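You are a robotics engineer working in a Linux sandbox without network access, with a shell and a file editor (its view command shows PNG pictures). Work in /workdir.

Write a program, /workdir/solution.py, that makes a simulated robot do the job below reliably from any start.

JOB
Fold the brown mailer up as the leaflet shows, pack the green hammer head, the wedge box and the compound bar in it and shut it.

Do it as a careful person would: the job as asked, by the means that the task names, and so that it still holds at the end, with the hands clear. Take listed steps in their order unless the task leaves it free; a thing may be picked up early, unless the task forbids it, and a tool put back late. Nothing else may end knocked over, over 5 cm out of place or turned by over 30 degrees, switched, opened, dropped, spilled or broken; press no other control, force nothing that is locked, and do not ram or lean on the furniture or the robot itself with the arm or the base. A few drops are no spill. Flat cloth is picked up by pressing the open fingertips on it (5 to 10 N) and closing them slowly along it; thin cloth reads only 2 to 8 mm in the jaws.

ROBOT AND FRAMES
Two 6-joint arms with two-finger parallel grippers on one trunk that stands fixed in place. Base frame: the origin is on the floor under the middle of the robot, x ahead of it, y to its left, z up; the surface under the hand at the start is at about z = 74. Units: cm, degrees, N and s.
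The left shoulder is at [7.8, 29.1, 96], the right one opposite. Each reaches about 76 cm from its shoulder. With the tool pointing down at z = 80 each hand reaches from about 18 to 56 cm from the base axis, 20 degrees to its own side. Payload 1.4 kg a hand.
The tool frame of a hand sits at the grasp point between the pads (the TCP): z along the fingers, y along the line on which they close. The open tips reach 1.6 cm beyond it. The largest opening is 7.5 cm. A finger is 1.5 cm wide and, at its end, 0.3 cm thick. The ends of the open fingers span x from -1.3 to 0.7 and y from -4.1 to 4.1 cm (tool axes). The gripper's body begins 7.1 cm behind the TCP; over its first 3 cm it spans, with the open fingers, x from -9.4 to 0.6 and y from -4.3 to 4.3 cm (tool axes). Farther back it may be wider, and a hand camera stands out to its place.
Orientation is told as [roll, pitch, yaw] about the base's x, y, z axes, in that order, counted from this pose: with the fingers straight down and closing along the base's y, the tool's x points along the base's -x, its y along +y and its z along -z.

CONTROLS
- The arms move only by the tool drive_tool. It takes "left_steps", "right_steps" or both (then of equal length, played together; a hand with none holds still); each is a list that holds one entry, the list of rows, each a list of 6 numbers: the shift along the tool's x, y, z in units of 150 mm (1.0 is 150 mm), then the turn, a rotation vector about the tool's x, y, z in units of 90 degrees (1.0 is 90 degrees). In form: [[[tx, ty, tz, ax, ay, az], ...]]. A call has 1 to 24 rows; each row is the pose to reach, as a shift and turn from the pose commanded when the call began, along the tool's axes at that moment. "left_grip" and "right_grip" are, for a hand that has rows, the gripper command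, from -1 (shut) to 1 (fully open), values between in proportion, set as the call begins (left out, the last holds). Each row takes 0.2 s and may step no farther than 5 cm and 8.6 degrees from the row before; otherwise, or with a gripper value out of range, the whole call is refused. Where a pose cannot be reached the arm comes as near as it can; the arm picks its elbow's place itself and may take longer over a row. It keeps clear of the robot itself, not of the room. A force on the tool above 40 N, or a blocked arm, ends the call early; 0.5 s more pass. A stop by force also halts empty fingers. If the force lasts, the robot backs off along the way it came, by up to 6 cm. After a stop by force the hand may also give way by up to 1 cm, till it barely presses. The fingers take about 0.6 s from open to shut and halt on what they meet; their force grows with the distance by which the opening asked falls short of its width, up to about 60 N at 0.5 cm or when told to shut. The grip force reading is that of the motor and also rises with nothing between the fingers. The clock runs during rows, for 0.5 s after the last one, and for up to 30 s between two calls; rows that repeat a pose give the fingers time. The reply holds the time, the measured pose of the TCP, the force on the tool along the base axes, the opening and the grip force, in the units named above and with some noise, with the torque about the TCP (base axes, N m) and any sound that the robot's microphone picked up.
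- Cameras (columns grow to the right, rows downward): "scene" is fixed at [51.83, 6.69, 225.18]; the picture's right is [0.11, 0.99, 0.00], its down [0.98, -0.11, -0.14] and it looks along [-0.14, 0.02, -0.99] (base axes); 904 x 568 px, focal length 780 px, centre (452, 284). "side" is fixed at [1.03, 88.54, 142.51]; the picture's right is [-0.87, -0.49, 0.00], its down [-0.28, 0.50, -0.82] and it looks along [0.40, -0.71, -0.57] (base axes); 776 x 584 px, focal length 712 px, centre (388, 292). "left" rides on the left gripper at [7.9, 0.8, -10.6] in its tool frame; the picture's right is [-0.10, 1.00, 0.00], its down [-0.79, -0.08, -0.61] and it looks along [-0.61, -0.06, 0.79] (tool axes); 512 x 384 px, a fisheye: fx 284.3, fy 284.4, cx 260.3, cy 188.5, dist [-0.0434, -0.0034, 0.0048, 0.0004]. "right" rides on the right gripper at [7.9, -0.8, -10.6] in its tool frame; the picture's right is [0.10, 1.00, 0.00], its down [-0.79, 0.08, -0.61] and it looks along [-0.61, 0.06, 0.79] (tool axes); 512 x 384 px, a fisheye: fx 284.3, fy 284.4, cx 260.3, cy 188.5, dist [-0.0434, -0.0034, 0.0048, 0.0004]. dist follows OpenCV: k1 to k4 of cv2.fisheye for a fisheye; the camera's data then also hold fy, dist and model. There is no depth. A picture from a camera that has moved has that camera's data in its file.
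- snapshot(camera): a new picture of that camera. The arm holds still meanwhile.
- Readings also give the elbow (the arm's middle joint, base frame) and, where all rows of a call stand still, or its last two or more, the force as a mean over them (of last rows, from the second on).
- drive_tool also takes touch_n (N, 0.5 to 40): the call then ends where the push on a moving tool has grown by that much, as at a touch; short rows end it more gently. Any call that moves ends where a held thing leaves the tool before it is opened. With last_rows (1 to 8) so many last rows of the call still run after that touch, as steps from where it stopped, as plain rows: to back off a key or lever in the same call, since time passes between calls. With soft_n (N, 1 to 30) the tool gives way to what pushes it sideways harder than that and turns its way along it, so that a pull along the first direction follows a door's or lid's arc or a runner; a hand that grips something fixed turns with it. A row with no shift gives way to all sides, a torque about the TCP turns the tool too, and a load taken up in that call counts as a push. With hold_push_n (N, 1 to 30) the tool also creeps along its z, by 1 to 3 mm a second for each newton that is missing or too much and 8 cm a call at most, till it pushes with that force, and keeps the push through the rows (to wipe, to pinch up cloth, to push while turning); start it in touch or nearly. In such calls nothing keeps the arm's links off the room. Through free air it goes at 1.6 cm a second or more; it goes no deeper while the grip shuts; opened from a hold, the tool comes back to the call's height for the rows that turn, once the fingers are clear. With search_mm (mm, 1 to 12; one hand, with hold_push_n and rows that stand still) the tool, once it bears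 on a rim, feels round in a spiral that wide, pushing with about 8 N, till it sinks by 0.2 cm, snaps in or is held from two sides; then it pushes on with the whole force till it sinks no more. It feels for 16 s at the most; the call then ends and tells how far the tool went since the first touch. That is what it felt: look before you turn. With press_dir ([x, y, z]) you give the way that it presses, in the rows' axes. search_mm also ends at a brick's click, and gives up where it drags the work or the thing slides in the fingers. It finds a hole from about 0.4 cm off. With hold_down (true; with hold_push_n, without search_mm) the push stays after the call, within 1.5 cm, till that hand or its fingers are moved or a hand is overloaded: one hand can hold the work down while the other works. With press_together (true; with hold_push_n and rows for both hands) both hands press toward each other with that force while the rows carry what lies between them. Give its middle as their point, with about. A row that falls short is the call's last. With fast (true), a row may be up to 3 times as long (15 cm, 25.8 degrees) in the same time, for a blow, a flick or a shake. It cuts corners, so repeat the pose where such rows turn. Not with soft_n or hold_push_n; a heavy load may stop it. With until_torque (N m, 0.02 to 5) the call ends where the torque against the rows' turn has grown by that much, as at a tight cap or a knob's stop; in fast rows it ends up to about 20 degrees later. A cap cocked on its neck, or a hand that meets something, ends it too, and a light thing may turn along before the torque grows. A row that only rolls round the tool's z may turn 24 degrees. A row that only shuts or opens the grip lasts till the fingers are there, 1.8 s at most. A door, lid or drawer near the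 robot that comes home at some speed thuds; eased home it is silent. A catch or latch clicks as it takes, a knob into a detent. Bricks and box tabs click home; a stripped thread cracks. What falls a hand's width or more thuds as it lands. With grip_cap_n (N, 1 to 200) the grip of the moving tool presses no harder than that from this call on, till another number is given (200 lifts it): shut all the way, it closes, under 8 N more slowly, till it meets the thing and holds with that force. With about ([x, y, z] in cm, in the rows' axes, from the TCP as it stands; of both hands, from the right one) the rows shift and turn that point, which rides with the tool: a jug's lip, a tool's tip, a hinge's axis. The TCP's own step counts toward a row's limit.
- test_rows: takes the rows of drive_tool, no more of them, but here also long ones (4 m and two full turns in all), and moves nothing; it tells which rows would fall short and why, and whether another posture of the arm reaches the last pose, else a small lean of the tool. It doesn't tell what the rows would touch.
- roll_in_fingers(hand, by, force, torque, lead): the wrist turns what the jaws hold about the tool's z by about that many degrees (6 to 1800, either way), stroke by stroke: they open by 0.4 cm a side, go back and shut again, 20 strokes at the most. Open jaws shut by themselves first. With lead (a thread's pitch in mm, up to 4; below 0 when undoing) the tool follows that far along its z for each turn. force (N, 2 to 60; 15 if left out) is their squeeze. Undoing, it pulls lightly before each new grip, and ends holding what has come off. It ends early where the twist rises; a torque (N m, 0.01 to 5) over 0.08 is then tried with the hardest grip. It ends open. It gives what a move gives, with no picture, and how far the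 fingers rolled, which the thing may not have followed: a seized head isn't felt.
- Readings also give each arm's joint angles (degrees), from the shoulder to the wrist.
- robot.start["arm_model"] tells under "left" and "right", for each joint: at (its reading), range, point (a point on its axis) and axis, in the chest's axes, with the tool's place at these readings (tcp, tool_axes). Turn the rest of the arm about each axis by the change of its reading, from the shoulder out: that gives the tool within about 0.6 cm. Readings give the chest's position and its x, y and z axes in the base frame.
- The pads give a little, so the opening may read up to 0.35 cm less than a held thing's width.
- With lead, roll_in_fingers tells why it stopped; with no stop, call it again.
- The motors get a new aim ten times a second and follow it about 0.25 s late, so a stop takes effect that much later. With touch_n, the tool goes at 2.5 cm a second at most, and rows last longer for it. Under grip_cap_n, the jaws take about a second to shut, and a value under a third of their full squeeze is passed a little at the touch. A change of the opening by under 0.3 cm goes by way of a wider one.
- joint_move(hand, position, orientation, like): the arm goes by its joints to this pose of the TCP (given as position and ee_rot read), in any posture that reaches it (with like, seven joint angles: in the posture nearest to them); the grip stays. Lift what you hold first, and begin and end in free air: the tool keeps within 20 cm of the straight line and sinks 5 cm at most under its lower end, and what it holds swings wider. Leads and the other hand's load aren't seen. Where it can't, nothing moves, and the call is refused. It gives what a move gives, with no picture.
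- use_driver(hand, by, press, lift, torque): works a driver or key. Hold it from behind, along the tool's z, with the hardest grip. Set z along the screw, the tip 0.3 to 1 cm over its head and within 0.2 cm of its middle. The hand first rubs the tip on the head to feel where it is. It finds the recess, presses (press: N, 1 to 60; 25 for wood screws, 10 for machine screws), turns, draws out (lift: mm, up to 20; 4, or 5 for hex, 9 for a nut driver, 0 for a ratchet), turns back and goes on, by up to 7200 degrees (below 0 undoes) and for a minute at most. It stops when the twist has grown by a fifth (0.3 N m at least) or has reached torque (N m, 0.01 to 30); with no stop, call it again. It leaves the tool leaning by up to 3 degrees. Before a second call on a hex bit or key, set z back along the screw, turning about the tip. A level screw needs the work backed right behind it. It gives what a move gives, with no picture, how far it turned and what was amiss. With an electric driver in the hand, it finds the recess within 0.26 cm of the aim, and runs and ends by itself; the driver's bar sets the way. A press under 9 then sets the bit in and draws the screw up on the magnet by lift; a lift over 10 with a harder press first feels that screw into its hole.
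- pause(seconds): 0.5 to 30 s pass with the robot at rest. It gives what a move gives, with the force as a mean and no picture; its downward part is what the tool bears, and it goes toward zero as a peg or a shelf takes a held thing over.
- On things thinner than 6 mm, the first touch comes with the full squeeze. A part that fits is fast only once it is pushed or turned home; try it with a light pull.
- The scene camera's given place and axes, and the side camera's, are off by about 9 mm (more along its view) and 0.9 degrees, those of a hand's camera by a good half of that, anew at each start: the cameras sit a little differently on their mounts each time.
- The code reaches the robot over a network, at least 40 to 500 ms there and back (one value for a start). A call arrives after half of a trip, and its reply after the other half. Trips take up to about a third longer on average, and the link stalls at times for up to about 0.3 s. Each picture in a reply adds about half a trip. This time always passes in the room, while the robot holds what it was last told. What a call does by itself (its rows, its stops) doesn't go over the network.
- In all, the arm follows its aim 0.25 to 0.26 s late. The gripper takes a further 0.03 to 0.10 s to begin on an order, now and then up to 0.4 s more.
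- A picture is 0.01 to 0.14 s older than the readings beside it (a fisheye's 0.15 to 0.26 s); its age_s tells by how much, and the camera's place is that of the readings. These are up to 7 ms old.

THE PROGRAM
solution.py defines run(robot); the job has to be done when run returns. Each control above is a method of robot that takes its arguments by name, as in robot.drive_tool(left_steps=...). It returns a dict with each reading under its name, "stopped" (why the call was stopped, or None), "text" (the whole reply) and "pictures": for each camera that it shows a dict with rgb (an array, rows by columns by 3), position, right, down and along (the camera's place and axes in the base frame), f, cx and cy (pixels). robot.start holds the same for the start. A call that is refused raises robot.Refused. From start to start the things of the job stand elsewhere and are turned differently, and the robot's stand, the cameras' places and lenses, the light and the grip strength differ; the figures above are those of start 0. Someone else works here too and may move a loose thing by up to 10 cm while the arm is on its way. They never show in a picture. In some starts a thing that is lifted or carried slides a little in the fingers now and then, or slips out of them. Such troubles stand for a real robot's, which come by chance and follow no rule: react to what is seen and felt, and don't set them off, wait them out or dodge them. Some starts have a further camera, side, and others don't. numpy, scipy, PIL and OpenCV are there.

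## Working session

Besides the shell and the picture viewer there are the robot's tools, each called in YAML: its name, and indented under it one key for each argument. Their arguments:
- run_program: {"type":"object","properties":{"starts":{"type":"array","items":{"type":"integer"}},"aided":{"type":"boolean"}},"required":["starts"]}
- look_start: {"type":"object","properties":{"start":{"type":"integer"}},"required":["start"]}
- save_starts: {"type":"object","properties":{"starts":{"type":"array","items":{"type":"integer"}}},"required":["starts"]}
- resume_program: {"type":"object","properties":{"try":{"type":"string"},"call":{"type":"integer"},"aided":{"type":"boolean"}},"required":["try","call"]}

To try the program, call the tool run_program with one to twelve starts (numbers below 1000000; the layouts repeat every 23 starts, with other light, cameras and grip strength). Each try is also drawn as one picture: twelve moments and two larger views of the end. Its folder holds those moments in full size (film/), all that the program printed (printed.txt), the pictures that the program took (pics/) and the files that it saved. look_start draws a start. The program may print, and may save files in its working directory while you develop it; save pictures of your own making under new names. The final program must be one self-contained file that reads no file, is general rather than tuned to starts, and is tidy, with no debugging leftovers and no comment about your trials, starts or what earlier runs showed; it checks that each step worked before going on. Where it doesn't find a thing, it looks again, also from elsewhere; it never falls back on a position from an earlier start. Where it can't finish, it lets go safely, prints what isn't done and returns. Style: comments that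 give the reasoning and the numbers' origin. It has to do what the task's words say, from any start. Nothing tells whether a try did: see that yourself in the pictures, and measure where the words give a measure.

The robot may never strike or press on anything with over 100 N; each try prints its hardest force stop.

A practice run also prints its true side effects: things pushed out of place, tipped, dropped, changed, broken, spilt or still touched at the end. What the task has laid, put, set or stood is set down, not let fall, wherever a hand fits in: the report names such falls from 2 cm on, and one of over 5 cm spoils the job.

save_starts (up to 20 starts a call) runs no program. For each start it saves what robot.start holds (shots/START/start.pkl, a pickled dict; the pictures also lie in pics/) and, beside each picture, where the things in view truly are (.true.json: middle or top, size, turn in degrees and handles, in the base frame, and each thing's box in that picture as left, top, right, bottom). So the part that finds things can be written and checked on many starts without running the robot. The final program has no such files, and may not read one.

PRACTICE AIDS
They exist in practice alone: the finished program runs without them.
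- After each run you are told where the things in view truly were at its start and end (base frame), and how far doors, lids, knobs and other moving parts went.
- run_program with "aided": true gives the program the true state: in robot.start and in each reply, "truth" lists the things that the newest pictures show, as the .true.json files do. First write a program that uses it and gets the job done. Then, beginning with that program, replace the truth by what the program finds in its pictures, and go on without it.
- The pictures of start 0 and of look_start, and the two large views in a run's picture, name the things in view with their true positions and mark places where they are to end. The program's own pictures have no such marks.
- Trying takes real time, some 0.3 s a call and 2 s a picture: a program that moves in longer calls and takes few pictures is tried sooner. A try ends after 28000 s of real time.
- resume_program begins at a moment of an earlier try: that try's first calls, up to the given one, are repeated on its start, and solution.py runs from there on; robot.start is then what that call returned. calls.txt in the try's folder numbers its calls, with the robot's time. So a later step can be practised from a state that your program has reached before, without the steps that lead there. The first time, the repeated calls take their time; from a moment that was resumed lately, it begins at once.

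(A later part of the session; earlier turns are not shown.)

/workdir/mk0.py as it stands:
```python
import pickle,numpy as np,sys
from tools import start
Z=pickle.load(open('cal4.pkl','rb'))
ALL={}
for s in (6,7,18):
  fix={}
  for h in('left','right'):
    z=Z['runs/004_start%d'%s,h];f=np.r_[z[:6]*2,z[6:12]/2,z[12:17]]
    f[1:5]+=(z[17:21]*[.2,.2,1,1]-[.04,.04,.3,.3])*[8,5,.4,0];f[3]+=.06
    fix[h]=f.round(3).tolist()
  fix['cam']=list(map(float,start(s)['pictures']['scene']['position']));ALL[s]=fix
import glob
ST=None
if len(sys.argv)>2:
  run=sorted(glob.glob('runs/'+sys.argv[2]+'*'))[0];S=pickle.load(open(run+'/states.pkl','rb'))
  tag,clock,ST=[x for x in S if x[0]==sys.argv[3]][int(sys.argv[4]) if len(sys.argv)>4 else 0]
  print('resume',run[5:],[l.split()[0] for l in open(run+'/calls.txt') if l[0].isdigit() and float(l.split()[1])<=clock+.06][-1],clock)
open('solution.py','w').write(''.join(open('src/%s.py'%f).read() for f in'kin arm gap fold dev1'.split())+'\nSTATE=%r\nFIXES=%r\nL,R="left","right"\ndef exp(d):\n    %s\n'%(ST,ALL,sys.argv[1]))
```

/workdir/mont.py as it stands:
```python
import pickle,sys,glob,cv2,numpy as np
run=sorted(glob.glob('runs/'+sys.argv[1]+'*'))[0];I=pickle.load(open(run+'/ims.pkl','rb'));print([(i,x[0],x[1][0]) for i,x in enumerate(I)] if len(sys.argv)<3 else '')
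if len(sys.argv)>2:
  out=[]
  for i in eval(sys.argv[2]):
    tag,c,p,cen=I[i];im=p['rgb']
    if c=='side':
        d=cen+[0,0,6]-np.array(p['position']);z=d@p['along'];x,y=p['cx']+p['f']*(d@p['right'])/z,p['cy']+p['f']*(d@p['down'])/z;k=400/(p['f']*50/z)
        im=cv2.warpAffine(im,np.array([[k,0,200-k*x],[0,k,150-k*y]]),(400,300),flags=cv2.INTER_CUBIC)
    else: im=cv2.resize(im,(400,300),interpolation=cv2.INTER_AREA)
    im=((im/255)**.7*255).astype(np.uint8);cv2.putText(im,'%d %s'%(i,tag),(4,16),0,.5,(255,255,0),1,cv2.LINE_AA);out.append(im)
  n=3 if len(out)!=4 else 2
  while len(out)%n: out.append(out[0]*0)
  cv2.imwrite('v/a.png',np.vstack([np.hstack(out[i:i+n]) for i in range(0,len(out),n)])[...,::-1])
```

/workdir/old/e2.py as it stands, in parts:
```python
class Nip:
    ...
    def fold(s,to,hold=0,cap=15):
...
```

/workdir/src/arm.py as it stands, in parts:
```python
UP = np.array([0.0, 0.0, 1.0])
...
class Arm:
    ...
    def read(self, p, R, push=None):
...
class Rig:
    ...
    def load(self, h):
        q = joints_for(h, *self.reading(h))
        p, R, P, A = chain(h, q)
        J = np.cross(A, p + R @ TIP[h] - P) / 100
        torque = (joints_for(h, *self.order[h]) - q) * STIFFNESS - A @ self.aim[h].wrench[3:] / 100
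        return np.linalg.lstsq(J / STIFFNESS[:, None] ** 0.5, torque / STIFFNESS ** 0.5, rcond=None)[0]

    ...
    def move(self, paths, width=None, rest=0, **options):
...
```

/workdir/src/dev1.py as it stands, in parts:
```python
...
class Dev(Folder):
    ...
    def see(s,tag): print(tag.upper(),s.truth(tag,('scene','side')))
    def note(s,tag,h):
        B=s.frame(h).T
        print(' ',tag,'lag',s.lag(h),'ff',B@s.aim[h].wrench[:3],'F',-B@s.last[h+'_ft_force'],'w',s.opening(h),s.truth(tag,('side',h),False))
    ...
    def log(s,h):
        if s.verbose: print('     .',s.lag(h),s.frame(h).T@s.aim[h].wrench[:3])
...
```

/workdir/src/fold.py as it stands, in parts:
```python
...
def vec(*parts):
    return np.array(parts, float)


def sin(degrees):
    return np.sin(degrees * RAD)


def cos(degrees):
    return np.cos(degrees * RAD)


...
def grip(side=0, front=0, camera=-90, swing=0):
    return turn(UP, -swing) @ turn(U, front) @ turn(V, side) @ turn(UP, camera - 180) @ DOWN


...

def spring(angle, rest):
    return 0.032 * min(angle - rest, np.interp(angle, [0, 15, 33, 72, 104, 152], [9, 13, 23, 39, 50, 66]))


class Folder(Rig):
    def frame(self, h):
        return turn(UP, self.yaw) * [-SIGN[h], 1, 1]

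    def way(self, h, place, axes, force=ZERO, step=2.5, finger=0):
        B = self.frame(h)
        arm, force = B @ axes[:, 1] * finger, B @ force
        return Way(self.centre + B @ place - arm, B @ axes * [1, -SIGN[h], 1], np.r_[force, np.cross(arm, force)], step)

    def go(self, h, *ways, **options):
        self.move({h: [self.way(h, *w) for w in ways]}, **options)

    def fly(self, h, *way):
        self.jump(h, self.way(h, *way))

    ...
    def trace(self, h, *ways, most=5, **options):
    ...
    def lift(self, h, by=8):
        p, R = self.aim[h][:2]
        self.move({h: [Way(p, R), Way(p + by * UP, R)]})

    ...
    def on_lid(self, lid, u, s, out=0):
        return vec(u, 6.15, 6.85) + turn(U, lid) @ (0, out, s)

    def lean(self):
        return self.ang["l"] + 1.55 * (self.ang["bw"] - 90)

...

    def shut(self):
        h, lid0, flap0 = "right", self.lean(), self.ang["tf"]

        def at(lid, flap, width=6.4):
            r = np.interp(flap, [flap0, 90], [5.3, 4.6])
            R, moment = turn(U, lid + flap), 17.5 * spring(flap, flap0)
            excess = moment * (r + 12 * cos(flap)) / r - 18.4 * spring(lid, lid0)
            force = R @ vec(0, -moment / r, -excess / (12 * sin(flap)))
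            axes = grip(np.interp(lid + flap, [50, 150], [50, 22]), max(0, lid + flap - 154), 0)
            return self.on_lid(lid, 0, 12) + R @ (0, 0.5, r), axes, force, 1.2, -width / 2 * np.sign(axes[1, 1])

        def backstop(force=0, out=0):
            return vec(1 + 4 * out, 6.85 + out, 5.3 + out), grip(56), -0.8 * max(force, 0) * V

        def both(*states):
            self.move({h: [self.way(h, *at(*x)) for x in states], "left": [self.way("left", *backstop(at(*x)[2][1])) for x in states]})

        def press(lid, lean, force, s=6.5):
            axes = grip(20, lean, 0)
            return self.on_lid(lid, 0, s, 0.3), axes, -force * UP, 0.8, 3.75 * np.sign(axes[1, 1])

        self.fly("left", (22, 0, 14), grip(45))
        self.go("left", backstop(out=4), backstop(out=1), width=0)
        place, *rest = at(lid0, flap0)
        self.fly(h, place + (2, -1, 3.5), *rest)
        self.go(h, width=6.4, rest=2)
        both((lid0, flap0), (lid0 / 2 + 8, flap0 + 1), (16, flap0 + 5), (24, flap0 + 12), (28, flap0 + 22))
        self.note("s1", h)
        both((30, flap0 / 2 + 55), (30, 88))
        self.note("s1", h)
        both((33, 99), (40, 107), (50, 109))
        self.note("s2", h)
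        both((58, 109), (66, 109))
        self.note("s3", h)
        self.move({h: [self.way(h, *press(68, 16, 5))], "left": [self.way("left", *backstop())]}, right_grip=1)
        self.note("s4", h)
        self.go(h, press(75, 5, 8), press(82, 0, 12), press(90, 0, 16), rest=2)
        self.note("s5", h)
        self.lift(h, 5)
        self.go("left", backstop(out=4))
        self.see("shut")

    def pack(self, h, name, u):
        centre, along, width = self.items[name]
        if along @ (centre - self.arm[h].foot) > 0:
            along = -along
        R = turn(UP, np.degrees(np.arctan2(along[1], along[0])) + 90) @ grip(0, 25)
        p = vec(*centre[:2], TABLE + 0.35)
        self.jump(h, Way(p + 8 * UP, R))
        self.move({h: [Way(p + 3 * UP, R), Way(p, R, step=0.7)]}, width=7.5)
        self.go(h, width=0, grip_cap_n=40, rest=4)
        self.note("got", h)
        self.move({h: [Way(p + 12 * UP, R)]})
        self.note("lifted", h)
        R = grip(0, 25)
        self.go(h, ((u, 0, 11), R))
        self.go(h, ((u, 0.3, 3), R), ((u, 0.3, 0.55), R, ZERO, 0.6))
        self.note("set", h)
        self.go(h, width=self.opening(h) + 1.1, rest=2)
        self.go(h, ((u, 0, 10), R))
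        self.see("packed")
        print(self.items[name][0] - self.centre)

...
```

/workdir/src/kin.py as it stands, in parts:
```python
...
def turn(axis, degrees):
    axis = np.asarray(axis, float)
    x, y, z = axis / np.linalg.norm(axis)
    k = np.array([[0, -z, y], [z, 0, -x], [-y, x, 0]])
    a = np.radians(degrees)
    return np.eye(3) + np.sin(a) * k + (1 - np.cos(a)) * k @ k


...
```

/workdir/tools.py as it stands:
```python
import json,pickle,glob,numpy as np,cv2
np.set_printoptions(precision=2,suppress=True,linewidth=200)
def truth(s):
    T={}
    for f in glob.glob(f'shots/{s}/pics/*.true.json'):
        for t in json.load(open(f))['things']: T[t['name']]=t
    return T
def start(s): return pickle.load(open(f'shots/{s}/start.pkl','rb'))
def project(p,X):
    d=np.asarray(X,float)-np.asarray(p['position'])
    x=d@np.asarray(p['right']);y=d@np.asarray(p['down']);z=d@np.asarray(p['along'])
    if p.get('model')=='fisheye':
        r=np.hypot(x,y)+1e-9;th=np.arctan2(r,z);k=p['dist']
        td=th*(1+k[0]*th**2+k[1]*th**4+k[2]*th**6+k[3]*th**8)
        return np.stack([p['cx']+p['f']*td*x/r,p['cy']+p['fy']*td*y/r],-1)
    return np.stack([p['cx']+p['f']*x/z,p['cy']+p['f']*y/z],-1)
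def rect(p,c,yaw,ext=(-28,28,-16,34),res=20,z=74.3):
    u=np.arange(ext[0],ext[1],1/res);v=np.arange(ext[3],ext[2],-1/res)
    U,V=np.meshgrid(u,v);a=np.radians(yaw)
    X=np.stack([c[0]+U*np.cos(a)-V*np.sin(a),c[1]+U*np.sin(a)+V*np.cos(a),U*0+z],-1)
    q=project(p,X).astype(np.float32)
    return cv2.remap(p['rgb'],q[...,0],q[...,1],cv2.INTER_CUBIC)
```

resume_program:
  try: "042_start18"
  call: 471
  aided: true

```text
start 18: the program ran to its end; ended at 608 s after 36 calls; force stops 0; side effects: none; picture: runs/043_start18/film.png
truly, at the start (base frame, cm): brown mailer middle [37.3, -3.6, 74.1], turned -98.0 degrees; green hammer head middle [37.7, 41.1, 75.1], turned 177.0 degrees; brown mailer inside top [37.7, -3.7, 74.3], turned -98.0 degrees; wedge box middle [49.4, -35.2, 74.9], turned -61.0 degrees; compound bar middle [31.2, -35.1, 74.9], turned -4.0 degrees; brown mailer left front ear middle [29.7, 10.3, 74.1], turned to -0.0 degrees (shut 90.0, open 0.0); brown mailer left outer wall middle [39.1, 10.0, 74.1], turned to 0.0 degrees (shut 90.0, open 0.0); brown mailer left wall top middle [39.6, 13.6, 74.1], turned to 0.0 degrees (shut 90.0, open 0.0); brown mailer front wall middle [27.9, -2.3, 74.1], turned to 0.0 degrees (shut 90.0, open 0.0); brown mailer left inner wall middle [40.1, 17.2, 74.1], turned to 0.0 degrees (shut 90.0, open 0.0); brown mailer left back ear middle [48.3, 7.8, 74.1], turned to 0.0 degrees (shut 90.0, open 0.0); brown mailer back wall middle [46.7, -4.9, 74.1], turned to -0.0 degrees (shut 90.0, open 0.0); brown mailer right front ear middle [26.3, -15.0, 74.1], turned to -0.0 degrees (shut 90.0, open 0.0); brown mailer right outer wall middle [35.4, -17.2, 74.1], turned to 0.0 degrees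 (shut 90.0, open 0.0); brown mailer left lid wing middle [57.6, 5.4, 74.1], turned to 0.0 degrees (shut 90.0, open 0.0); brown mailer lid middle [56.0, -6.2, 74.1], turned to -0.0 degrees (shut 90.0, open 0.0)
truly, at the end (base frame, cm): brown mailer middle [35.0, -0.3, 74.1], turned -89.0 degrees; green hammer head middle [35.3, 4.1, 75.4], turned 90.0 degrees; brown mailer inside top [35.4, -0.3, 74.3], turned -89.0 degrees; wedge box middle [34.4, -1.3, 75.2], turned -4.0 degrees; compound bar middle [31.2, -35.1, 74.9], turned -4.0 degrees; brown mailer right lid wing middle [38.2, -9.5, 86.6], turned to 90.1 degrees (shut 90.0, open 0.0); brown mailer left lid wing middle [38.0, 8.9, 86.6], turned to 90.8 degrees (shut 90.0, open 0.0); brown mailer right wall top middle [35.1, -10.3, 80.9], turned to 81.6 degrees (shut 90.0, open 0.0); brown mailer left wall top middle [34.8, 9.7, 80.9], turned to 82.1 degrees (shut 90.0, open 0.0); brown mailer right front ear middle [31.4, -10.4, 77.6], turned to 89.5 degrees (shut 90.0, open 0.0); brown mailer right outer wall middle [35.1, -10.7, 77.5], turned to 89.6 degrees (shut 90.0, open 0.0); brown mailer left front ear middle [31.2, 9.6, 77.6], turned to 89.5 degrees (shut 90.0, open 0.0); brown mailer left outer wall middle [34.8, 10.0, 77.5], turned to 89.6 degrees (shut 90.0, open 0.0); brown mailer right inner wall middle [35.1, -10.0, 77.7], turned to 97.7 degrees (shut 90.0, open 0.0); brown mailer left inner wall middle [34.8, 9.3, 77.6], turned to 97.2 degrees (shut 90.0, open 0.0); brown mailer left back ear middle [38.3, 9.7, 77.4], turned to 89.5 degrees (shut 90.0, open 0.0)
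truly, parts that move: brown mailer left front ear turns from 90 (shut) to 0 (open) degrees: -0 at the start, -0 to 89.5 on the way, 89.5 at the end; brown mailer left outer wall turns from 90 (shut) to 0 (open) degrees: 0 at the start, 0 to 89.6 on the way, 89.6 at the end; brown mailer left wall top turns from 90 (shut) to 0 (open) degrees: 0 at the start, 0 to 82.1 on the way, 82.1 at the end; brown mailer front wall turns from 90 (shut) to 0 (open) degrees: 0 at the start, 0 to 87.1 on the way, 85.5 at the end; brown mailer left inner wall turns from 90 (shut) to 0 (open) degrees: 0 at the start, 0 to 97.4 on the way, 97.2 at the end; brown mailer left back ear turns from 90 (shut) to 0 (open) degrees: 0 at the start, 0 to 89.6 on the way, 89.5 at the end; brown mailer back wall turns from 90 (shut) to 0 (open) degrees: -0 at the start, -0 to 91.2 on the way, 91.1 at the end; brown mailer right front ear turns from 90 (shut) to 0 (open) degrees: -0 at the start, -0 to 89.5 on the way, 89.5 at the end
 t566 (39.3 0.2 -89 0) bw=86 fw=86 liw=97 llw=91 lwt=82 rbe=90 riw=98 rlw=90 row=90 rwt=81 tf=38
  s1 lag [ 0.  -1.1 -0.5] ff [ 0.   1.4 -2.5] F [-0.1  2.5 -3.7] w 6.42 t579 (38.9 0 -89 0) bw=91 fw=86 l=20 lfe=90 liw=97 llw=91 low=90 lwt=82 rbe=90 riw=98 rlw=90 row=90 rwt=81 tf=70
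  s1 lag [ 0.1 -1.5 -0.3] ff [-0.   3.6 -4.2] F [-2.1  2.8 -2.2] w 6.43 t582 (38.9 0 -88 0) tf=101
  s2 lag [-0.2 -3.3 -0.7] ff [-0.   5.5 -3.3] F [ 2.3 -3.1 -3.3] w 6.42 t584 (38.3 0 -89 0) l=9 lbe=90 tf=87
  s3 lag [-0.2 -3.8 -2.3] ff [ 0.   6.1 -2.1] F [ 2.7 -3.9 -0.3] w 6.43 t587 (38.2 0 -89 0) l=20 tf=90
  s4 lag [ 0.  -2.4 -1.4] ff [ 0.  0. -5.] F [-4.4  0.4 -6.7] w 7.54 t589 (37.8 0.1 -89 0) l=23 tf=84
  s5 lag [-0.2 -3.2 -2.6] ff [  0.   0. -16.] F [ -2.    3.  -29.5] w 7.54 t592 (37.8 0.1 -89 0) l=15
SHUT t597 (34.8 -0.1 -90 0) l=13 rfe=90 tf=64
END t601 (35 -0.3 -89 0)
```

```bash
cd /workdir; python3 mont.py 043; python3 mont.py 043 "[1,3,5,7,9,11,2,4,6,8,10,12]"
```

```text
[(0, 's1', 's'), (1, 's1', 'r'), (2, 's1', 's'), (3, 's1', 'r'), (4, 's2', 's'), (5, 's2', 'r'), (6, 's3', 's'), (7, 's3', 'r'), (8, 's4', 's'), (9, 's4', 'r'), (10, 's5', 's'), (11, 's5', 'r'), (12, 'shut', 's'), (13, 'end', 's')]
```

View /workdir/v/a.png

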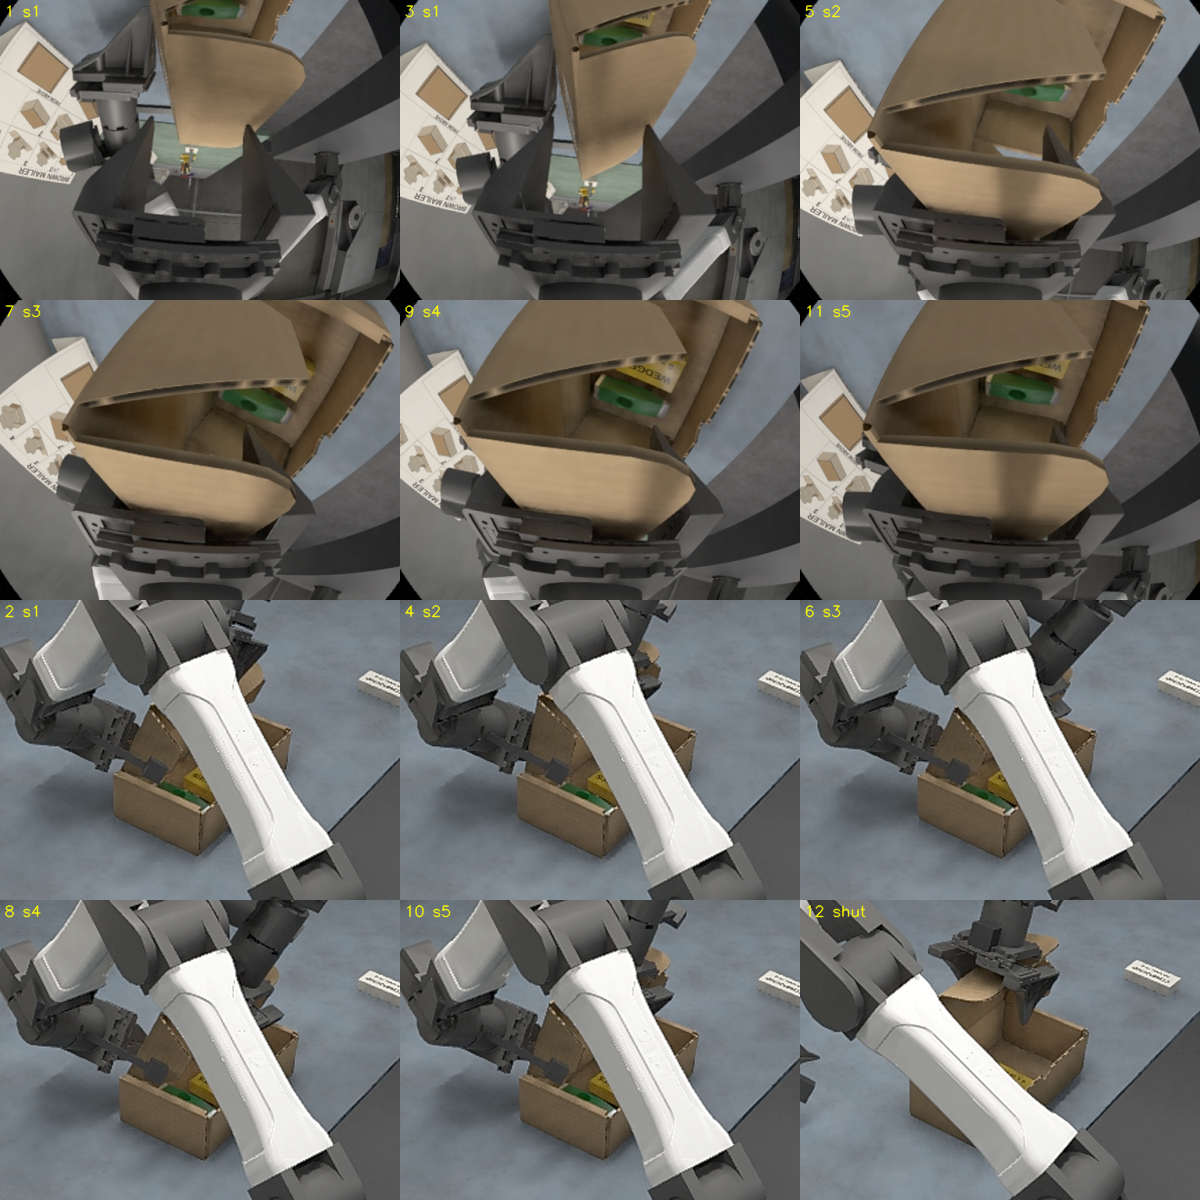

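```bash
cd /workdir; cat > /tmp/a.py <<'E'
import pickle,sys
for run in ('041','042','043'):
  L=pickle.load(open('runs/%s_start18/log.pkl'%run,'rb'));t=0;print(run)
  out=[]
  for n,kw,r in L:
    t=r.get('clock',t)
    if 'truth' in r and n=='snapshot' and kw['camera']=='side':
      a={''.join(w[0] for w in x['name'].split()[2:]):x['now'] for x in r['truth'] if 'now' in x}
      out.append((t,{k:a.get(k) for k in ('bw','l','tf','llw','rlw')}))
  for o in out[-15:]: print(o)
r=[r for n,kw,r in L if n=='snapshot'][-1]
for x in r['truth']:
  if any(k in x['name'] for k in ('wing','inner','lid','top','outer')): print(x)
E
python3 /tmp/a.py | cut -c1-260; python3 - <<'E'
import pickle,cv2,numpy as np
I=pickle.load(open('/workdir/runs/043_start18/ims.pkl','rb'))
import sys;sys.path.insert(0,'/workdir')
from tools import project
o=[]
for k in (0,2):
    p=I[k][2];c=project(p,np.array([[43,9,82.]]))[0].astype(int)
    o.append(cv2.resize(p['rgb'][c[1]-60:c[1]+40,c[0]-60:c[0]+60],None,fx=5,fy=5,interpolation=cv2.INTER_CUBIC))
cv2.imwrite('/workdir/v/a.png',np.hstack(o)[...,::-1])
E
```

```text
041
(551.5, {'bw': 85.1, 'l': 1.2, 'tf': 37.0, 'llw': 62.6, 'rlw': 60.1})
(560.7, {'bw': 85.1, 'l': 1.6, 'tf': 37.4, 'llw': 62.6, 'rlw': 60.1})
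(563.0, {'bw': 89.1, 'l': 11.6, 'tf': 42.3, 'llw': 62.6, 'rlw': 60.1})
(565.1, {'bw': 91.2, 'l': 13.3, 'tf': 48.6, 'llw': 62.5, 'rlw': 59.8})
(567.3, {'bw': 91.2, 'l': 14.1, 'tf': 53.2, 'llw': 62.0, 'rlw': 59.5})
(569.4, {'bw': 91.2, 'l': 14.4, 'tf': 53.2, 'llw': 61.7, 'rlw': 59.4})
(571.2, {'bw': 91.2, 'l': 14.4, 'tf': 51.6, 'llw': 61.5, 'rlw': 59.2})
(574.5, {'bw': 91.2, 'l': 19.3, 'tf': 53.5, 'llw': 60.5, 'rlw': 58.4})
(574.5, {'bw': 91.2, 'l': 19.3, 'tf': 53.5, 'llw': 60.5, 'rlw': 58.4})
(577.9, {'bw': 91.2, 'l': 19.8, 'tf': 68.5, 'llw': 59.9, 'rlw': 58.4})
(577.9, {'bw': 91.2, 'l': 19.8, 'tf': 68.5, 'llw': 59.5, 'rlw': 58.4})
(581.8, {'bw': 91.2, 'l': 22.1, 'tf': 56.8, 'llw': 58.3, 'rlw': 57.5})
(585.0, {'bw': 91.1, 'l': 22.0, 'tf': 57.0, 'llw': 58.1, 'rlw': 56.3})
(587.7, {'bw': 91.2, 'l': 21.9, 'tf': 57.0, 'llw': 57.7, 'rlw': 55.0})
(602.4, {'bw': None, 'l': 7.3, 'tf': 37.2, 'llw': 56.9, 'rlw': 54.3})
042
(565.7, {'bw': 85.7, 'l': 1.5, 'tf': 37.7, 'llw': 91.1, 'rlw': 90.5})
(575.0, {'bw': 85.7, 'l': 1.6, 'tf': 38.4, 'llw': 91.1, 'rlw': 90.5})
(577.3, {'bw': 87.9, 'l': 11.8, 'tf': 45.6, 'llw': 91.1, 'rlw': 90.5})
(579.5, {'bw': 91.2, 'l': 19.5, 'tf': 45.6, 'llw': 91.1, 'rlw': 90.5})
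(581.5, {'bw': 91.2, 'l': 30.0, 'tf': 39.0, 'llw': 91.1, 'rlw': 90.5})
(583.6, {'bw': 91.1, 'l': 36.5, 'tf': 38.8, 'llw': 91.1, 'rlw': 90.5})
(585.6, {'bw': 91.1, 'l': 37.6, 'tf': 38.2, 'llw': 91.1, 'rlw': 90.5})
(588.9, {'bw': 91.2, 'l': 56.9, 'tf': 37.9, 'llw': 91.0, 'rlw': 90.4})
(588.9, {'bw': 91.2, 'l': 56.9, 'tf': 37.9, 'llw': 91.0, 'rlw': 90.4})
(592.2, {'bw': 91.1, 'l': 69.3, 'tf': 37.8, 'llw': 91.0, 'rlw': 90.4})
(592.2, {'bw': 91.2, 'l': 69.3, 'tf': 37.8, 'llw': 91.0, 'rlw': 90.4})
(596.2, {'bw': 91.1, 'l': 79.0, 'tf': 37.8, 'llw': 91.0, 'rlw': None})
(599.4, {'bw': 91.1, 'l': 87.2, 'tf': 15.8, 'llw': 91.0, 'rlw': None})
(602.1, {'bw': 91.1, 'l': 69.9, 'tf': 32.4, 'llw': 91.0, 'rlw': 90.4})
(616.8, {'bw': None, 'l': 52.6, 'tf': 35.7, 'llw': 90.8, 'rlw': 90.2})
043
(0, {'bw': 85.7, 'l': 1.5, 'tf': 37.7, 'llw': 91.1, 'rlw': 90.5})
(0, {'bw': 85.7, 'l': 1.5, 'tf': 37.7, 'llw': 91.1, 'rlw': 90.5})
(579.4, {'bw': 91.1, 'l': 19.7, 'tf': 69.6, 'llw': 90.9, 'rlw': 90.3})
(581.6, {'bw': 91.1, 'l': 20.2, 'tf': 101.2, 'llw': 90.9, 'rlw': 90.3})
(584.5, {'bw': 91.1, 'l': 8.8, 'tf': 87.1, 'llw': 90.9, 'rlw': 90.2})
(586.7, {'bw': 91.1, 'l': 20.2, 'tf': 90.1, 'llw': 90.9, 'rlw': 90.2})
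(588.8, {'bw': 91.2, 'l': 23.1, 'tf': 83.9, 'llw': 90.9, 'rlw': 90.2})
(591.9, {'bw': 91.1, 'l': 15.0, 'tf': 84.0, 'llw': 90.9, 'rlw': 90.2})
(596.7, {'bw': 91.1, 'l': 12.6, 'tf': 64.0, 'llw': 90.8, 'rlw': 90.2})
(606.7, {'bw': None, 'l': None, 'tf': None, 'llw': 90.8, 'rlw': 90.1})
{'name': 'brown mailer right lid wing', 'centre': [38.2, -9.5, 86.6], 'handles': [[35.6, -9.5, 87.5]], 'moves': 'turns', 'axis': [0.12, 0.0, -0.99], 'pivot': [40.7, -9.4, 86.6], 'now': 90.1, 'shut_open': [90.0, 0.0]}
{'name': 'brown mailer left lid wing', 'centre': [38.0, 8.9, 86.6], 'handles': [[35.3, 8.8, 87.5]], 'moves': 'turns', 'axis': [-0.12, 0.0, 0.99], 'pivot': [40.5, 8.9, 86.6], 'now': 90.8, 'shut_open': [90.0, 0.0]}
{'name': 'brown mailer right wall top', 'centre': [35.1, -10.3, 80.9], 'moves': 'turns', 'axis': [-1.0, -0.01, 0.0], 'pivot': [35.1, -10.7, 80.8], 'now': 81.6, 'shut_open': [90.0, 0.0]}
{'name': 'brown mailer left wall top', 'centre': [34.8, 9.7, 80.9], 'moves': 'turns', 'axis': [1.0, 0.01, 0.0], 'pivot': [34.8, 10.0, 80.8], 'now': 82.1, 'shut_open': [90.0, 0.0]}
{'name': 'brown mailer right outer wall', 'centre': [35.1, -10.7, 77.5], 'moves': 'turns', 'axis': [-1.0, -0.01, 0.0], 'pivot': [35.1, -10.7, 74.1], 'now': 89.6, 'shut_open': [90.0, 0.0]}
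{'name': 'brown mailer left outer wall', 'centre': [34.8, 10.0, 77.5], 'moves': 'turns', 'axis': [1.0, 0.01, 0.0], 'pivot': [34.8, 10.0, 74.1], 'now': 89.6, 'shut_open': [90.0, 0.0]}
{'name': 'brown mailer right inner wall', 'centre': [35.1, -10.0, 77.7], 'handles': [[35.1, -9.9, 75.1]], 'moves': 'turns', 'axis': [-1.0, -0.01, 0.0], 'pivot': [35.1, -10.0, 81.0], 'now': 97.7, 'shut_open': [90.0, 0.0]}
{'name': 'brown mailer left inner wall', 'centre': [34.8, 9.3, 77.6], 'handles': [[34.8, 9.3, 75.1]], 'moves': 'turns', 'axis': [1.0, 0.01, 0.0], 'pivot': [34.8, 9.4, 80.9], 'now': 97.2, 'shut_open': [90.0, 0.0]}
```

View /workdir/v/a.png

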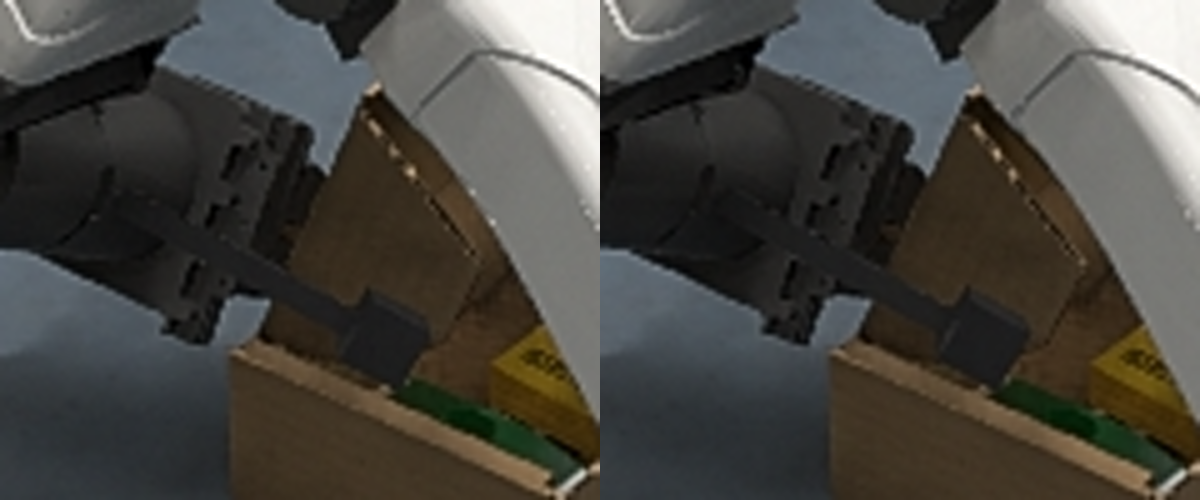

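```bash
cd /workdir; python3 - <<'E'
s=open('src/fold.py').read()
a=s.index("    def shut(self");b=s.index("    def pack(")
s=s[:a]+'''    def shut(self):
        h, lid0, flap0 = "right", self.lean(), self.ang["tf"]

        def at(lid, flap, width=7.2):
            r = np.interp(flap, [flap0, 90], [4.9, 4.4])
            R, moment = turn(U, lid + flap), min(24, 0.55 * (flap - flap0))
            excess = moment * (r + 12 * cos(flap)) / r - min(24, 1.1 * (lid - lid0))
            force = R @ vec(0, -moment / r, -excess / (12 * sin(flap)))
            axes = grip(np.interp(lid + flap, [50, 150], [50, 22]), max(0, lid + flap / 2 - 94), 0)
            return self.on_lid(lid, 0, 12) + R @ (0, 0.5, r), axes, force, 1.2, -width / 2 * np.sign(axes[1, 1])

        def backstop(force=0, out=0):
            return vec(2 + 4 * out, 7 + out, 5 + out), grip(58, 0, -90, -8), -force * V

        def press(lid, lean, force, s=7):
            axes = grip(20, lean, 0)
            return self.on_lid(lid, 0, s, 0.3), axes, -force * UP, 0.8, 3.75 * np.sign(axes[1, 1])

        self.fly("left", (22, 0, 14), grip(45))
        self.go("left", backstop(out=4), backstop(out=1), width=0)
        place, *rest = at(lid0, flap0)
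        self.fly(h, place + (2, -1, 3.5), *rest)
        self.go(h, width=7.2, rest=2)
        self.go(h, at(lid0, flap0), at(lid0 / 2 + 8, flap0 + 4), at(16, flap0 + 10))
        self.note("s1", h)
        self.trace(h, at(22, flap0 + 20), at(26, flap0 / 2 + 55), most=3)
        self.go("left", backstop(1.5))
        self.note("s1", h)
        self.trace(h, at(29, 82), at(32, 90), at(36, 99), most=3)
        self.go("left", backstop(3))
        self.note("s2", h)
        self.trace(h, at(39, 103, 6.5), at(44, 107, 6.5), at(51, 108, 6.5), at(58, 108, 6.5), at(66, 108, 6.5), width=6.5, most=3)
        self.note("s3", h)
        self.move({h: [self.way(h, *press(68, 20, 5))], "left": [self.way("left", *backstop())]}, right_grip=1)
        self.note("s4", h)
        self.go(h, press(75, 8, 8), press(82, 0, 12), press(90, 0, 16), rest=2)
        self.note("s5", h)
        self.lift(h, 5)
        self.go("left", backstop(out=4))
        self.see("shut")

'''+s[b:]
a=s.index("def spring(");b=s.index("class Folder")
s=s[:a]+s[b:]
open('src/fold.py','w').write(s)
E
python3 mk0.py "d.see('');d.shut()"; for m in .7; do python3 dry.py load=ready muf=$m kg=.35 set=tf:38 view=0,70,10| cut -c1-150|tail -n +3; done;python3 mk0.py "d.verbose=1;d.see('');d.shut();d.park(L);d.park(R);d.robot.pause(seconds=5);d.see('end')" 042 ready
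```

```text
FAIL ValueError('out of reach left [51.9 19.2 83.8]') [('shut', 675), ('go', 285), ('move', 189), ('between', 179), ('read', 124)]
FAIL t236 (40.8 -0.1 -90 0) bw=86 fw=85 lbe=89 lfe=89 liw=87 llw=95 low=89 lwt=89 rbe=89 rfe=89 riw=96 rlw=97 row=89 rwt=80 tf=38
        lfe:lwt=1/1 | 
real 0 s
resume 042_start18 471 565.7
```

resume_program:
  try: "042_start18"
  call: 471
  aided: true

```text
start 18: the program ran to its end; ended at 616 s after 45 calls; force stops 0; side effects: none; picture: runs/044_start18/film.png
truly, at the start (base frame, cm): brown mailer middle [37.3, -3.6, 74.1], turned -98.0 degrees; green hammer head middle [37.7, 41.1, 75.1], turned 177.0 degrees; brown mailer inside top [37.7, -3.7, 74.3], turned -98.0 degrees; wedge box middle [49.4, -35.2, 74.9], turned -61.0 degrees; compound bar middle [31.2, -35.1, 74.9], turned -4.0 degrees; brown mailer left front ear middle [29.7, 10.3, 74.1], turned to -0.0 degrees (shut 90.0, open 0.0); brown mailer left outer wall middle [39.1, 10.0, 74.1], turned to 0.0 degrees (shut 90.0, open 0.0); brown mailer left wall top middle [39.6, 13.6, 74.1], turned to 0.0 degrees (shut 90.0, open 0.0); brown mailer front wall middle [27.9, -2.3, 74.1], turned to 0.0 degrees (shut 90.0, open 0.0); brown mailer left inner wall middle [40.1, 17.2, 74.1], turned to 0.0 degrees (shut 90.0, open 0.0); brown mailer left back ear middle [48.3, 7.8, 74.1], turned to 0.0 degrees (shut 90.0, open 0.0); brown mailer back wall middle [46.7, -4.9, 74.1], turned to -0.0 degrees (shut 90.0, open 0.0); brown mailer right front ear middle [26.3, -15.0, 74.1], turned to -0.0 degrees (shut 90.0, open 0.0); brown mailer right outer wall middle [35.4, -17.2, 74.1], turned to 0.0 degrees (shut 90.0, open 0.0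); brown mailer left lid wing middle [57.6, 5.4, 74.1], turned to 0.0 degrees (shut 90.0, open 0.0); brown mailer lid middle [56.0, -6.2, 74.1], turned to -0.0 degrees (shut 90.0, open 0.0)
truly, at the end (base frame, cm): brown mailer middle [35.2, -0.6, 74.1], turned -90.0 degrees; green hammer head middle [35.5, 3.7, 75.4], turned 90.0 degrees; brown mailer inside top [35.6, -0.6, 74.3], turned -90.0 degrees; wedge box middle [34.4, -1.6, 75.2], turned -6.0 degrees; compound bar middle [31.2, -35.1, 74.9], turned -4.0 degrees; brown mailer right lid wing middle [37.9, -9.8, 86.3], turned to 90.2 degrees (shut 90.0, open 0.0); brown mailer right wall top middle [35.3, -10.7, 80.9], turned to 81.6 degrees (shut 90.0, open 0.0); brown mailer left lid wing middle [37.9, 8.5, 86.3], turned to 90.9 degrees (shut 90.0, open 0.0); brown mailer left wall top middle [35.2, 9.4, 80.9], turned to 82.1 degrees (shut 90.0, open 0.0); brown mailer right front ear middle [31.6, -10.7, 77.6], turned to 89.5 degrees (shut 90.0, open 0.0); brown mailer right outer wall middle [35.3, -11.0, 77.5], turned to 89.6 degrees (shut 90.0, open 0.0); brown mailer right inner wall middle [35.3, -10.3, 77.7], turned to 97.7 degrees (shut 90.0, open 0.0); brown mailer left front ear middle [31.5, 9.4, 77.6], turned to 89.5 degrees (shut 90.0, open 0.0); brown mailer left outer wall middle [35.2, 9.7, 77.5], turned to 89.6 degrees (shut 90.0, open 0.0); brown mailer right back ear middle [38.8, -10.6, 77.5], turned to 89.5 degrees (shut 90.0, open 0.0); brown mailer left inner wall middle [35.2, 9.0, 77.6], turned to 97.2 degrees (shut 90.0, open 0.0)
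truly, parts that move: brown mailer left front ear turns from 90 (shut) to 0 (open) degrees: -0 at the start, -0 to 89.5 on the way, 89.5 at the end; brown mailer left outer wall turns from 90 (shut) to 0 (open) degrees: 0 at the start, 0 to 89.6 on the way, 89.6 at the end; brown mailer left wall top turns from 90 (shut) to 0 (open) degrees: 0 at the start, 0 to 82.1 on the way, 82.1 at the end; brown mailer front wall turns from 90 (shut) to 0 (open) degrees: 0 at the start, 0 to 85.6 on the way, 85.5 at the end; brown mailer left inner wall turns from 90 (shut) to 0 (open) degrees: 0 at the start, 0 to 97.3 on the way, 97.2 at the end; brown mailer left back ear turns from 90 (shut) to 0 (open) degrees: 0 at the start, 0 to 89.6 on the way, 89.6 at the end; brown mailer back wall turns from 90 (shut) to 0 (open) degrees: -0 at the start, -0 to 91.2 on the way, 91.1 at the end; brown mailer right front ear turns from 90 (shut) to 0 (open) degrees: -0 at the start, -0 to 89.5 on the way, 89.5 at the end
 t566 (39.3 0.2 -89 0) bw=86 fw=86 llw=91 rbe=90 rfe=90 riw=98 rlw=90 row=90 rwt=81 tf=38
  s1 lag [ 0.3  0.2 -0.1] ff [-0.  -1.4 -0.6] F [ 0.1 -2.3 -1.2] w 7.22 t578 (39.3 0.2 -89 0) bw=91 fw=86 l=13 lfe=90 liw=97 llw=91 low=90 lwt=82 rbe=90 rfe=90 riw=98 rlw=90 row=90 rwt=82 tf=54
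     . [ 0.1 -0.2  0. ] [ 0.  -0.2 -2.3]
     . [ 0.1 -0.6 -0.4] [ 0.4  1.3 -3.8]
  s1 lag [ 0.  -0.6 -0.3] ff [ 0.4  1.3 -3.8] F [ 1.5 -0.1 -4.1] w 7.24 t583 (39.2 0.1 -89 0) l=19 tf=80
     . [-0.  -1.   0.1] [ 0.   2.6 -4.7]
     . [ 0.1 -0.6 -0.1] [ 0.3  1.7 -3.8]
     . [ 0.  -0.9 -0.3] [ 0.4  1.4 -3.4]
  s2 lag [ 0.  -0.9 -0.3] ff [ 0.4  1.4 -3.4] F [-1.9  1.5 -2.5] w 7.26 t588 (39.1 0.1 -89 0) l=18 tf=91
     . [ 0.2 -2.4 -0.8] [-0.   3.5 -4.4]
     . [ 0.2 -1.5 -0.4] [-0.   1.6 -4.1]
     . [ 0.2 -1.9 -0.6] [ 0.1  1.5 -3.3]
     . [ 0.2 -2.1 -0.9] [ 0.2  1.9 -2.4]
     . [ 0.2 -2.1 -1.2] [ 0.3  2.4 -1.6]
  s3 lag [ 0.2 -2.1 -1.2] ff [ 0.3  2.4 -1.6] F [ 2.2 -2.5 -1.3] w 6.47 t594 (38.2 0.3 -90 0) l=31 tf=75
  s4 lag [ 0.2 -1.7 -0.9] ff [ 0.  0. -5.] F [-1.8 -1.3 -4.9] w 7.52 t597 (38 0.3 -90 0) l=38 tf=61
  s5 lag [-0.  -3.2 -2.5] ff [  0.   0. -16.] F [ -3.6   3.5 -26.2] w 7.52 t600 (38 0.3 -90 0) l=23 lbe=90 tf=67
SHUT t605 (34.7 -0.2 -93 0) l=16 tf=61
END t609 (35.2 -0.6 -90 0)
```

```bash
cd /workdir; python3 mont.py 044 "[1,3,5,7,9,4]"; python3 mk0.py "d.see('');d.fly(R,(22,0,16),grip(45));P=lambda a,u=4:(d.on_lid(a,u,11,.6),grip(50,0,0));d.go(R,P(-12,18),P(-12),width=0)
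    for a in (-6,0,5,10,15,20,25,30,35,40,50,60,50,40,30,20,10): d.go(R,P(a));print(a,(d.frame(R).T@d.load(R)),d.lag(R),d.truth(None,('side',),False)[:24],d.ang['l'],d.ang['bw'])" 042 ready
```

```text
resume 042_start18 471 565.7
```

View /workdir/v/a.png

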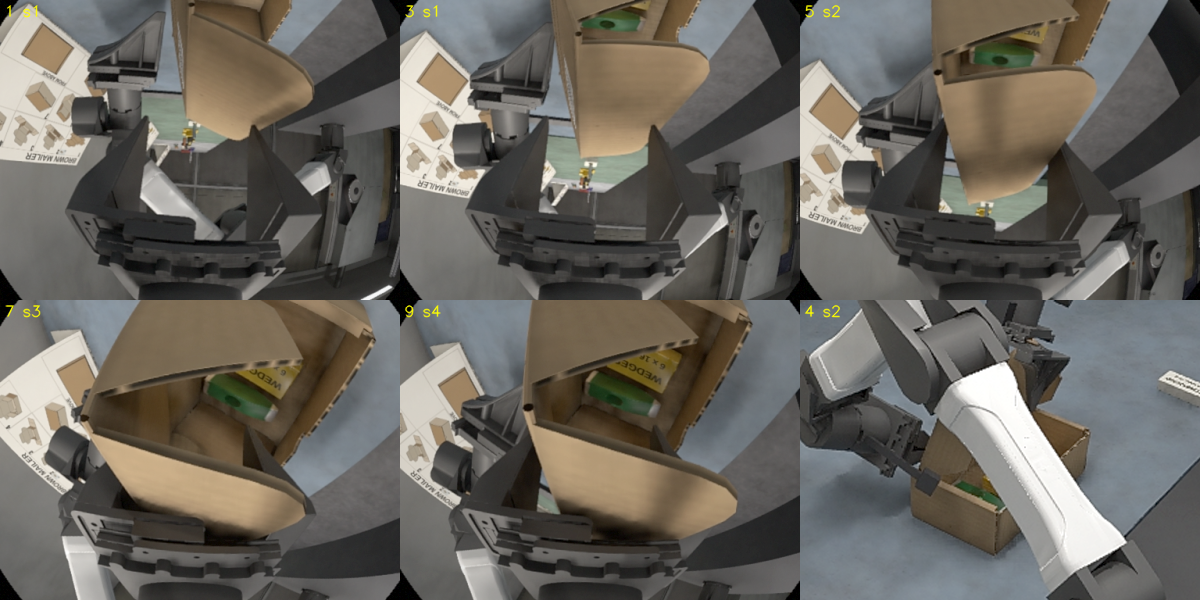

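resume_program:
  try: "042_start18"
  call: 471
  aided: true

```text
start 18: the program ran to its end; ended at 598 s after 41 calls; force stops 0; side effects: none; picture: runs/045_start18/film.png
truly, at the start (base frame, cm): brown mailer middle [37.3, -3.6, 74.1], turned -98.0 degrees; green hammer head middle [37.7, 41.1, 75.1], turned 177.0 degrees; brown mailer inside top [37.7, -3.7, 74.3], turned -98.0 degrees; wedge box middle [49.4, -35.2, 74.9], turned -61.0 degrees; compound bar middle [31.2, -35.1, 74.9], turned -4.0 degrees; brown mailer left front ear middle [29.7, 10.3, 74.1], turned to -0.0 degrees (shut 90.0, open 0.0); brown mailer left outer wall middle [39.1, 10.0, 74.1], turned to 0.0 degrees (shut 90.0, open 0.0); brown mailer left wall top middle [39.6, 13.6, 74.1], turned to 0.0 degrees (shut 90.0, open 0.0); brown mailer front wall middle [27.9, -2.3, 74.1], turned to 0.0 degrees (shut 90.0, open 0.0); brown mailer left inner wall middle [40.1, 17.2, 74.1], turned to 0.0 degrees (shut 90.0, open 0.0); brown mailer left back ear middle [48.3, 7.8, 74.1], turned to 0.0 degrees (shut 90.0, open 0.0); brown mailer back wall middle [46.7, -4.9, 74.1], turned to -0.0 degrees (shut 90.0, open 0.0); brown mailer right front ear middle [26.3, -15.0, 74.1], turned to -0.0 degrees (shut 90.0, open 0.0); brown mailer right outer wall middle [35.4, -17.2, 74.1], turned to 0.0 degrees (shut 90.0, open 0.0); brown mailer left lid wing middle [57.6, 5.4, 74.1], turned to 0.0 degrees (shut 90.0, open 0.0); brown mailer lid middle [56.0, -6.2, 74.1], turned to -0.0 degrees (shut 90.0, open 0.0)
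truly, at the end (base frame, cm): brown mailer middle [33.3, 1.3, 74.1], turned -115.0 degrees; green hammer head middle [35.6, 5.2, 75.4], turned 64.0 degrees; brown mailer inside top [33.7, 1.1, 74.3], turned -115.0 degrees; wedge box middle [32.4, 0.8, 75.2], turned -30.0 degrees; compound bar middle [31.2, -35.1, 74.9], turned -4.0 degrees; brown mailer lid middle [38.5, -1.1, 86.8], turned to 1.5 degrees (shut 90.0, open 0.0); brown mailer tuck flap middle [36.5, -0.2, 95.1], turned to 37.2 degrees (shut 90.0, open 0.0); brown mailer right lid wing middle [32.3, -8.4, 86.8], turned to 90.1 degrees (shut 90.0, open 0.0); brown mailer left lid wing middle [40.2, 8.2, 86.8], turned to 90.8 degrees (shut 90.0, open 0.0); brown mailer back wall middle [38.8, -1.3, 77.5], turned to 91.1 degrees (shut 90.0, open 0.0); brown mailer right wall top middle [29.1, -7.8, 80.9], turned to 81.5 degrees (shut 90.0, open 0.0); brown mailer right back ear middle [32.1, -9.2, 77.3], turned to 89.6 degrees (shut 90.0, open 0.0); brown mailer left wall top middle [37.6, 10.4, 80.9], turned to 82.1 degrees (shut 90.0, open 0.0); brown mailer right inner wall middle [29.2, -7.4, 77.7], turned to 97.9 degrees (shut 90.0, open 0.0); brown mailer right outer wall middle [28.9, -8.1, 77.5], turned to 89.6 degrees (shut 90.0, open 0.0); brown mailer left inner wall middle [37.4, 10.0, 77.6], turned to 97.2 degrees (shut 90.0, open 0.0)
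truly, parts that move: brown mailer left front ear turns from 90 (shut) to 0 (open) degrees: -0 at the start, -0 to -0 on the way, -0 at the end; brown mailer left outer wall turns from 90 (shut) to 0 (open) degrees: 0 at the start, 0 to 0 on the way, 0 at the end; brown mailer left wall top turns from 90 (shut) to 0 (open) degrees: 0 at the start, 0 to 82.1 on the way, 82.1 at the end; brown mailer front wall turns from 90 (shut) to 0 (open) degrees: 0 at the start, 0 to 85.6 on the way, 85.6 at the end; brown mailer left inner wall turns from 90 (shut) to 0 (open) degrees: 0 at the start, 0 to 97.2 on the way, 97.2 at the end; brown mailer left back ear turns from 90 (shut) to 0 (open) degrees: 0 at the start, 0 to 0 on the way, 0 at the end; brown mailer back wall turns from 90 (shut) to 0 (open) degrees: -0 at the start, -0 to 91.1 on the way, 91.1 at the end; brown mailer right front ear turns from 90 (shut) to 0 (open) degrees: -0 at the start, -0 to 89.5 on the way, 89.5 at the end
 t566 (39.3 0.2 -89 0) bw=86 fw=86 llw=91 rbe=90 rfe=90 riw=98 rlw=90 row=90 rwt=81 tf=38
-6 [ 0.5 -0.6  1. ] [-0.1 -0.2  0.3] t574 (39.3 0.2 -89 0) bw 2.1 85.7
0 [ 0.3 -0.9  0.5] [-0.  -0.4  0.1] t576 (39.2 0.2 -89 0) bw 5.1 85.7
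5 [ 0.2 -1.3  0.5] [-0.1 -0.7 -0. ] t577 (39 0.2 -91 0) bw=8 6.4 85.8
10 [ 0.1 -1.4  0.3] [-0.1 -0.8 -0.1] t579 (38.5 0.2 -93 0) bw 6.5 85.9
15 [-0.3 -1.2 -0.2] [-0.2 -0.8 -0.2] t580 (37.9 0.4 -95 0) bw 7.5 86.1
20 [-0.1 -1.4 -0.5] [-0.1 -1.  -0.5] t582 (37.9 0.4 -96 0) bw 9.5 86.5
25 [-0.1 -1.7 -0.8] [ 0.  -1.2 -0.7] t583 (37.9 0.4 -96 0) bw 10.6 88.0
30 [ 0.  -1.6 -0.9] [ 0.1 -1.2 -0.7] t585 (37.6 0.4 -97 0) bw 8.7 90.8
35 [-0.3 -1.4 -0.6] [-0.  -1.  -0.5] t586 (36.4 0.5 -102 0) b 6.5 91.1
40 [-0.2 -1.3 -0.2] [-0.1 -0.9 -0.3] t587 (35.7 0.6 -105 0) b 6.3 91.1
50 [-0.  -1.2 -0.5] [ 0.1 -0.9 -0.5] t589 (34.4 1 -111 0) bw= 6.2 91.1
60 [-0.5 -1.3 -1. ] [ 0.  -1.1 -0.6] t590 (33.6 1.3 -114 0) b 5.9 91.1
50 [ 0.1 -0.2  0.2] [-0.  -0.1  0. ] t592 (33.3 1.3 -115 0) b 2.7 91.1
40 [-0.2  0.1 -0.2] [-0.   0.1 -0. ] t593 (33.3 1.3 -115 0) b 1.5 91.1
30 [0.2 0.2 0.2] [0.  0.2 0.1] t595 (33.3 1.3 -115 0) b 1.5 91.1
20 [-0.4  0.3 -0.2] [-0.1  0.1  0. ] t596 (33.3 1.3 -115 0) b 1.5 91.1
10 [-0.3  0.2 -0.1] [-0.1  0.1  0. ] t598 (33.3 1.3 -115 0) b 1.5 91.1
```

```bash
cd /workdir; python3 mk0.py "d.see('');d.take_front(L,86,u=8);d.fly(R,(22,0,16),grip(45));P=lambda a,u=4:(d.on_lid(a,u,11,.6),grip(50,0,0));d.go(R,P(-12,18),P(-12),width=0)
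    for a in (-6,0,5,10,15,20,25,30,35,40,45,50,40,30,20,10): d.go(R,P(a));print(a,(d.frame(R).T@d.load(R)),d.lag(R),d.truth(None,('side',),False)[:24],d.ang['l'],d.ang['bw'])" 042 ready
```

```text
resume 042_start18 471 565.7
```

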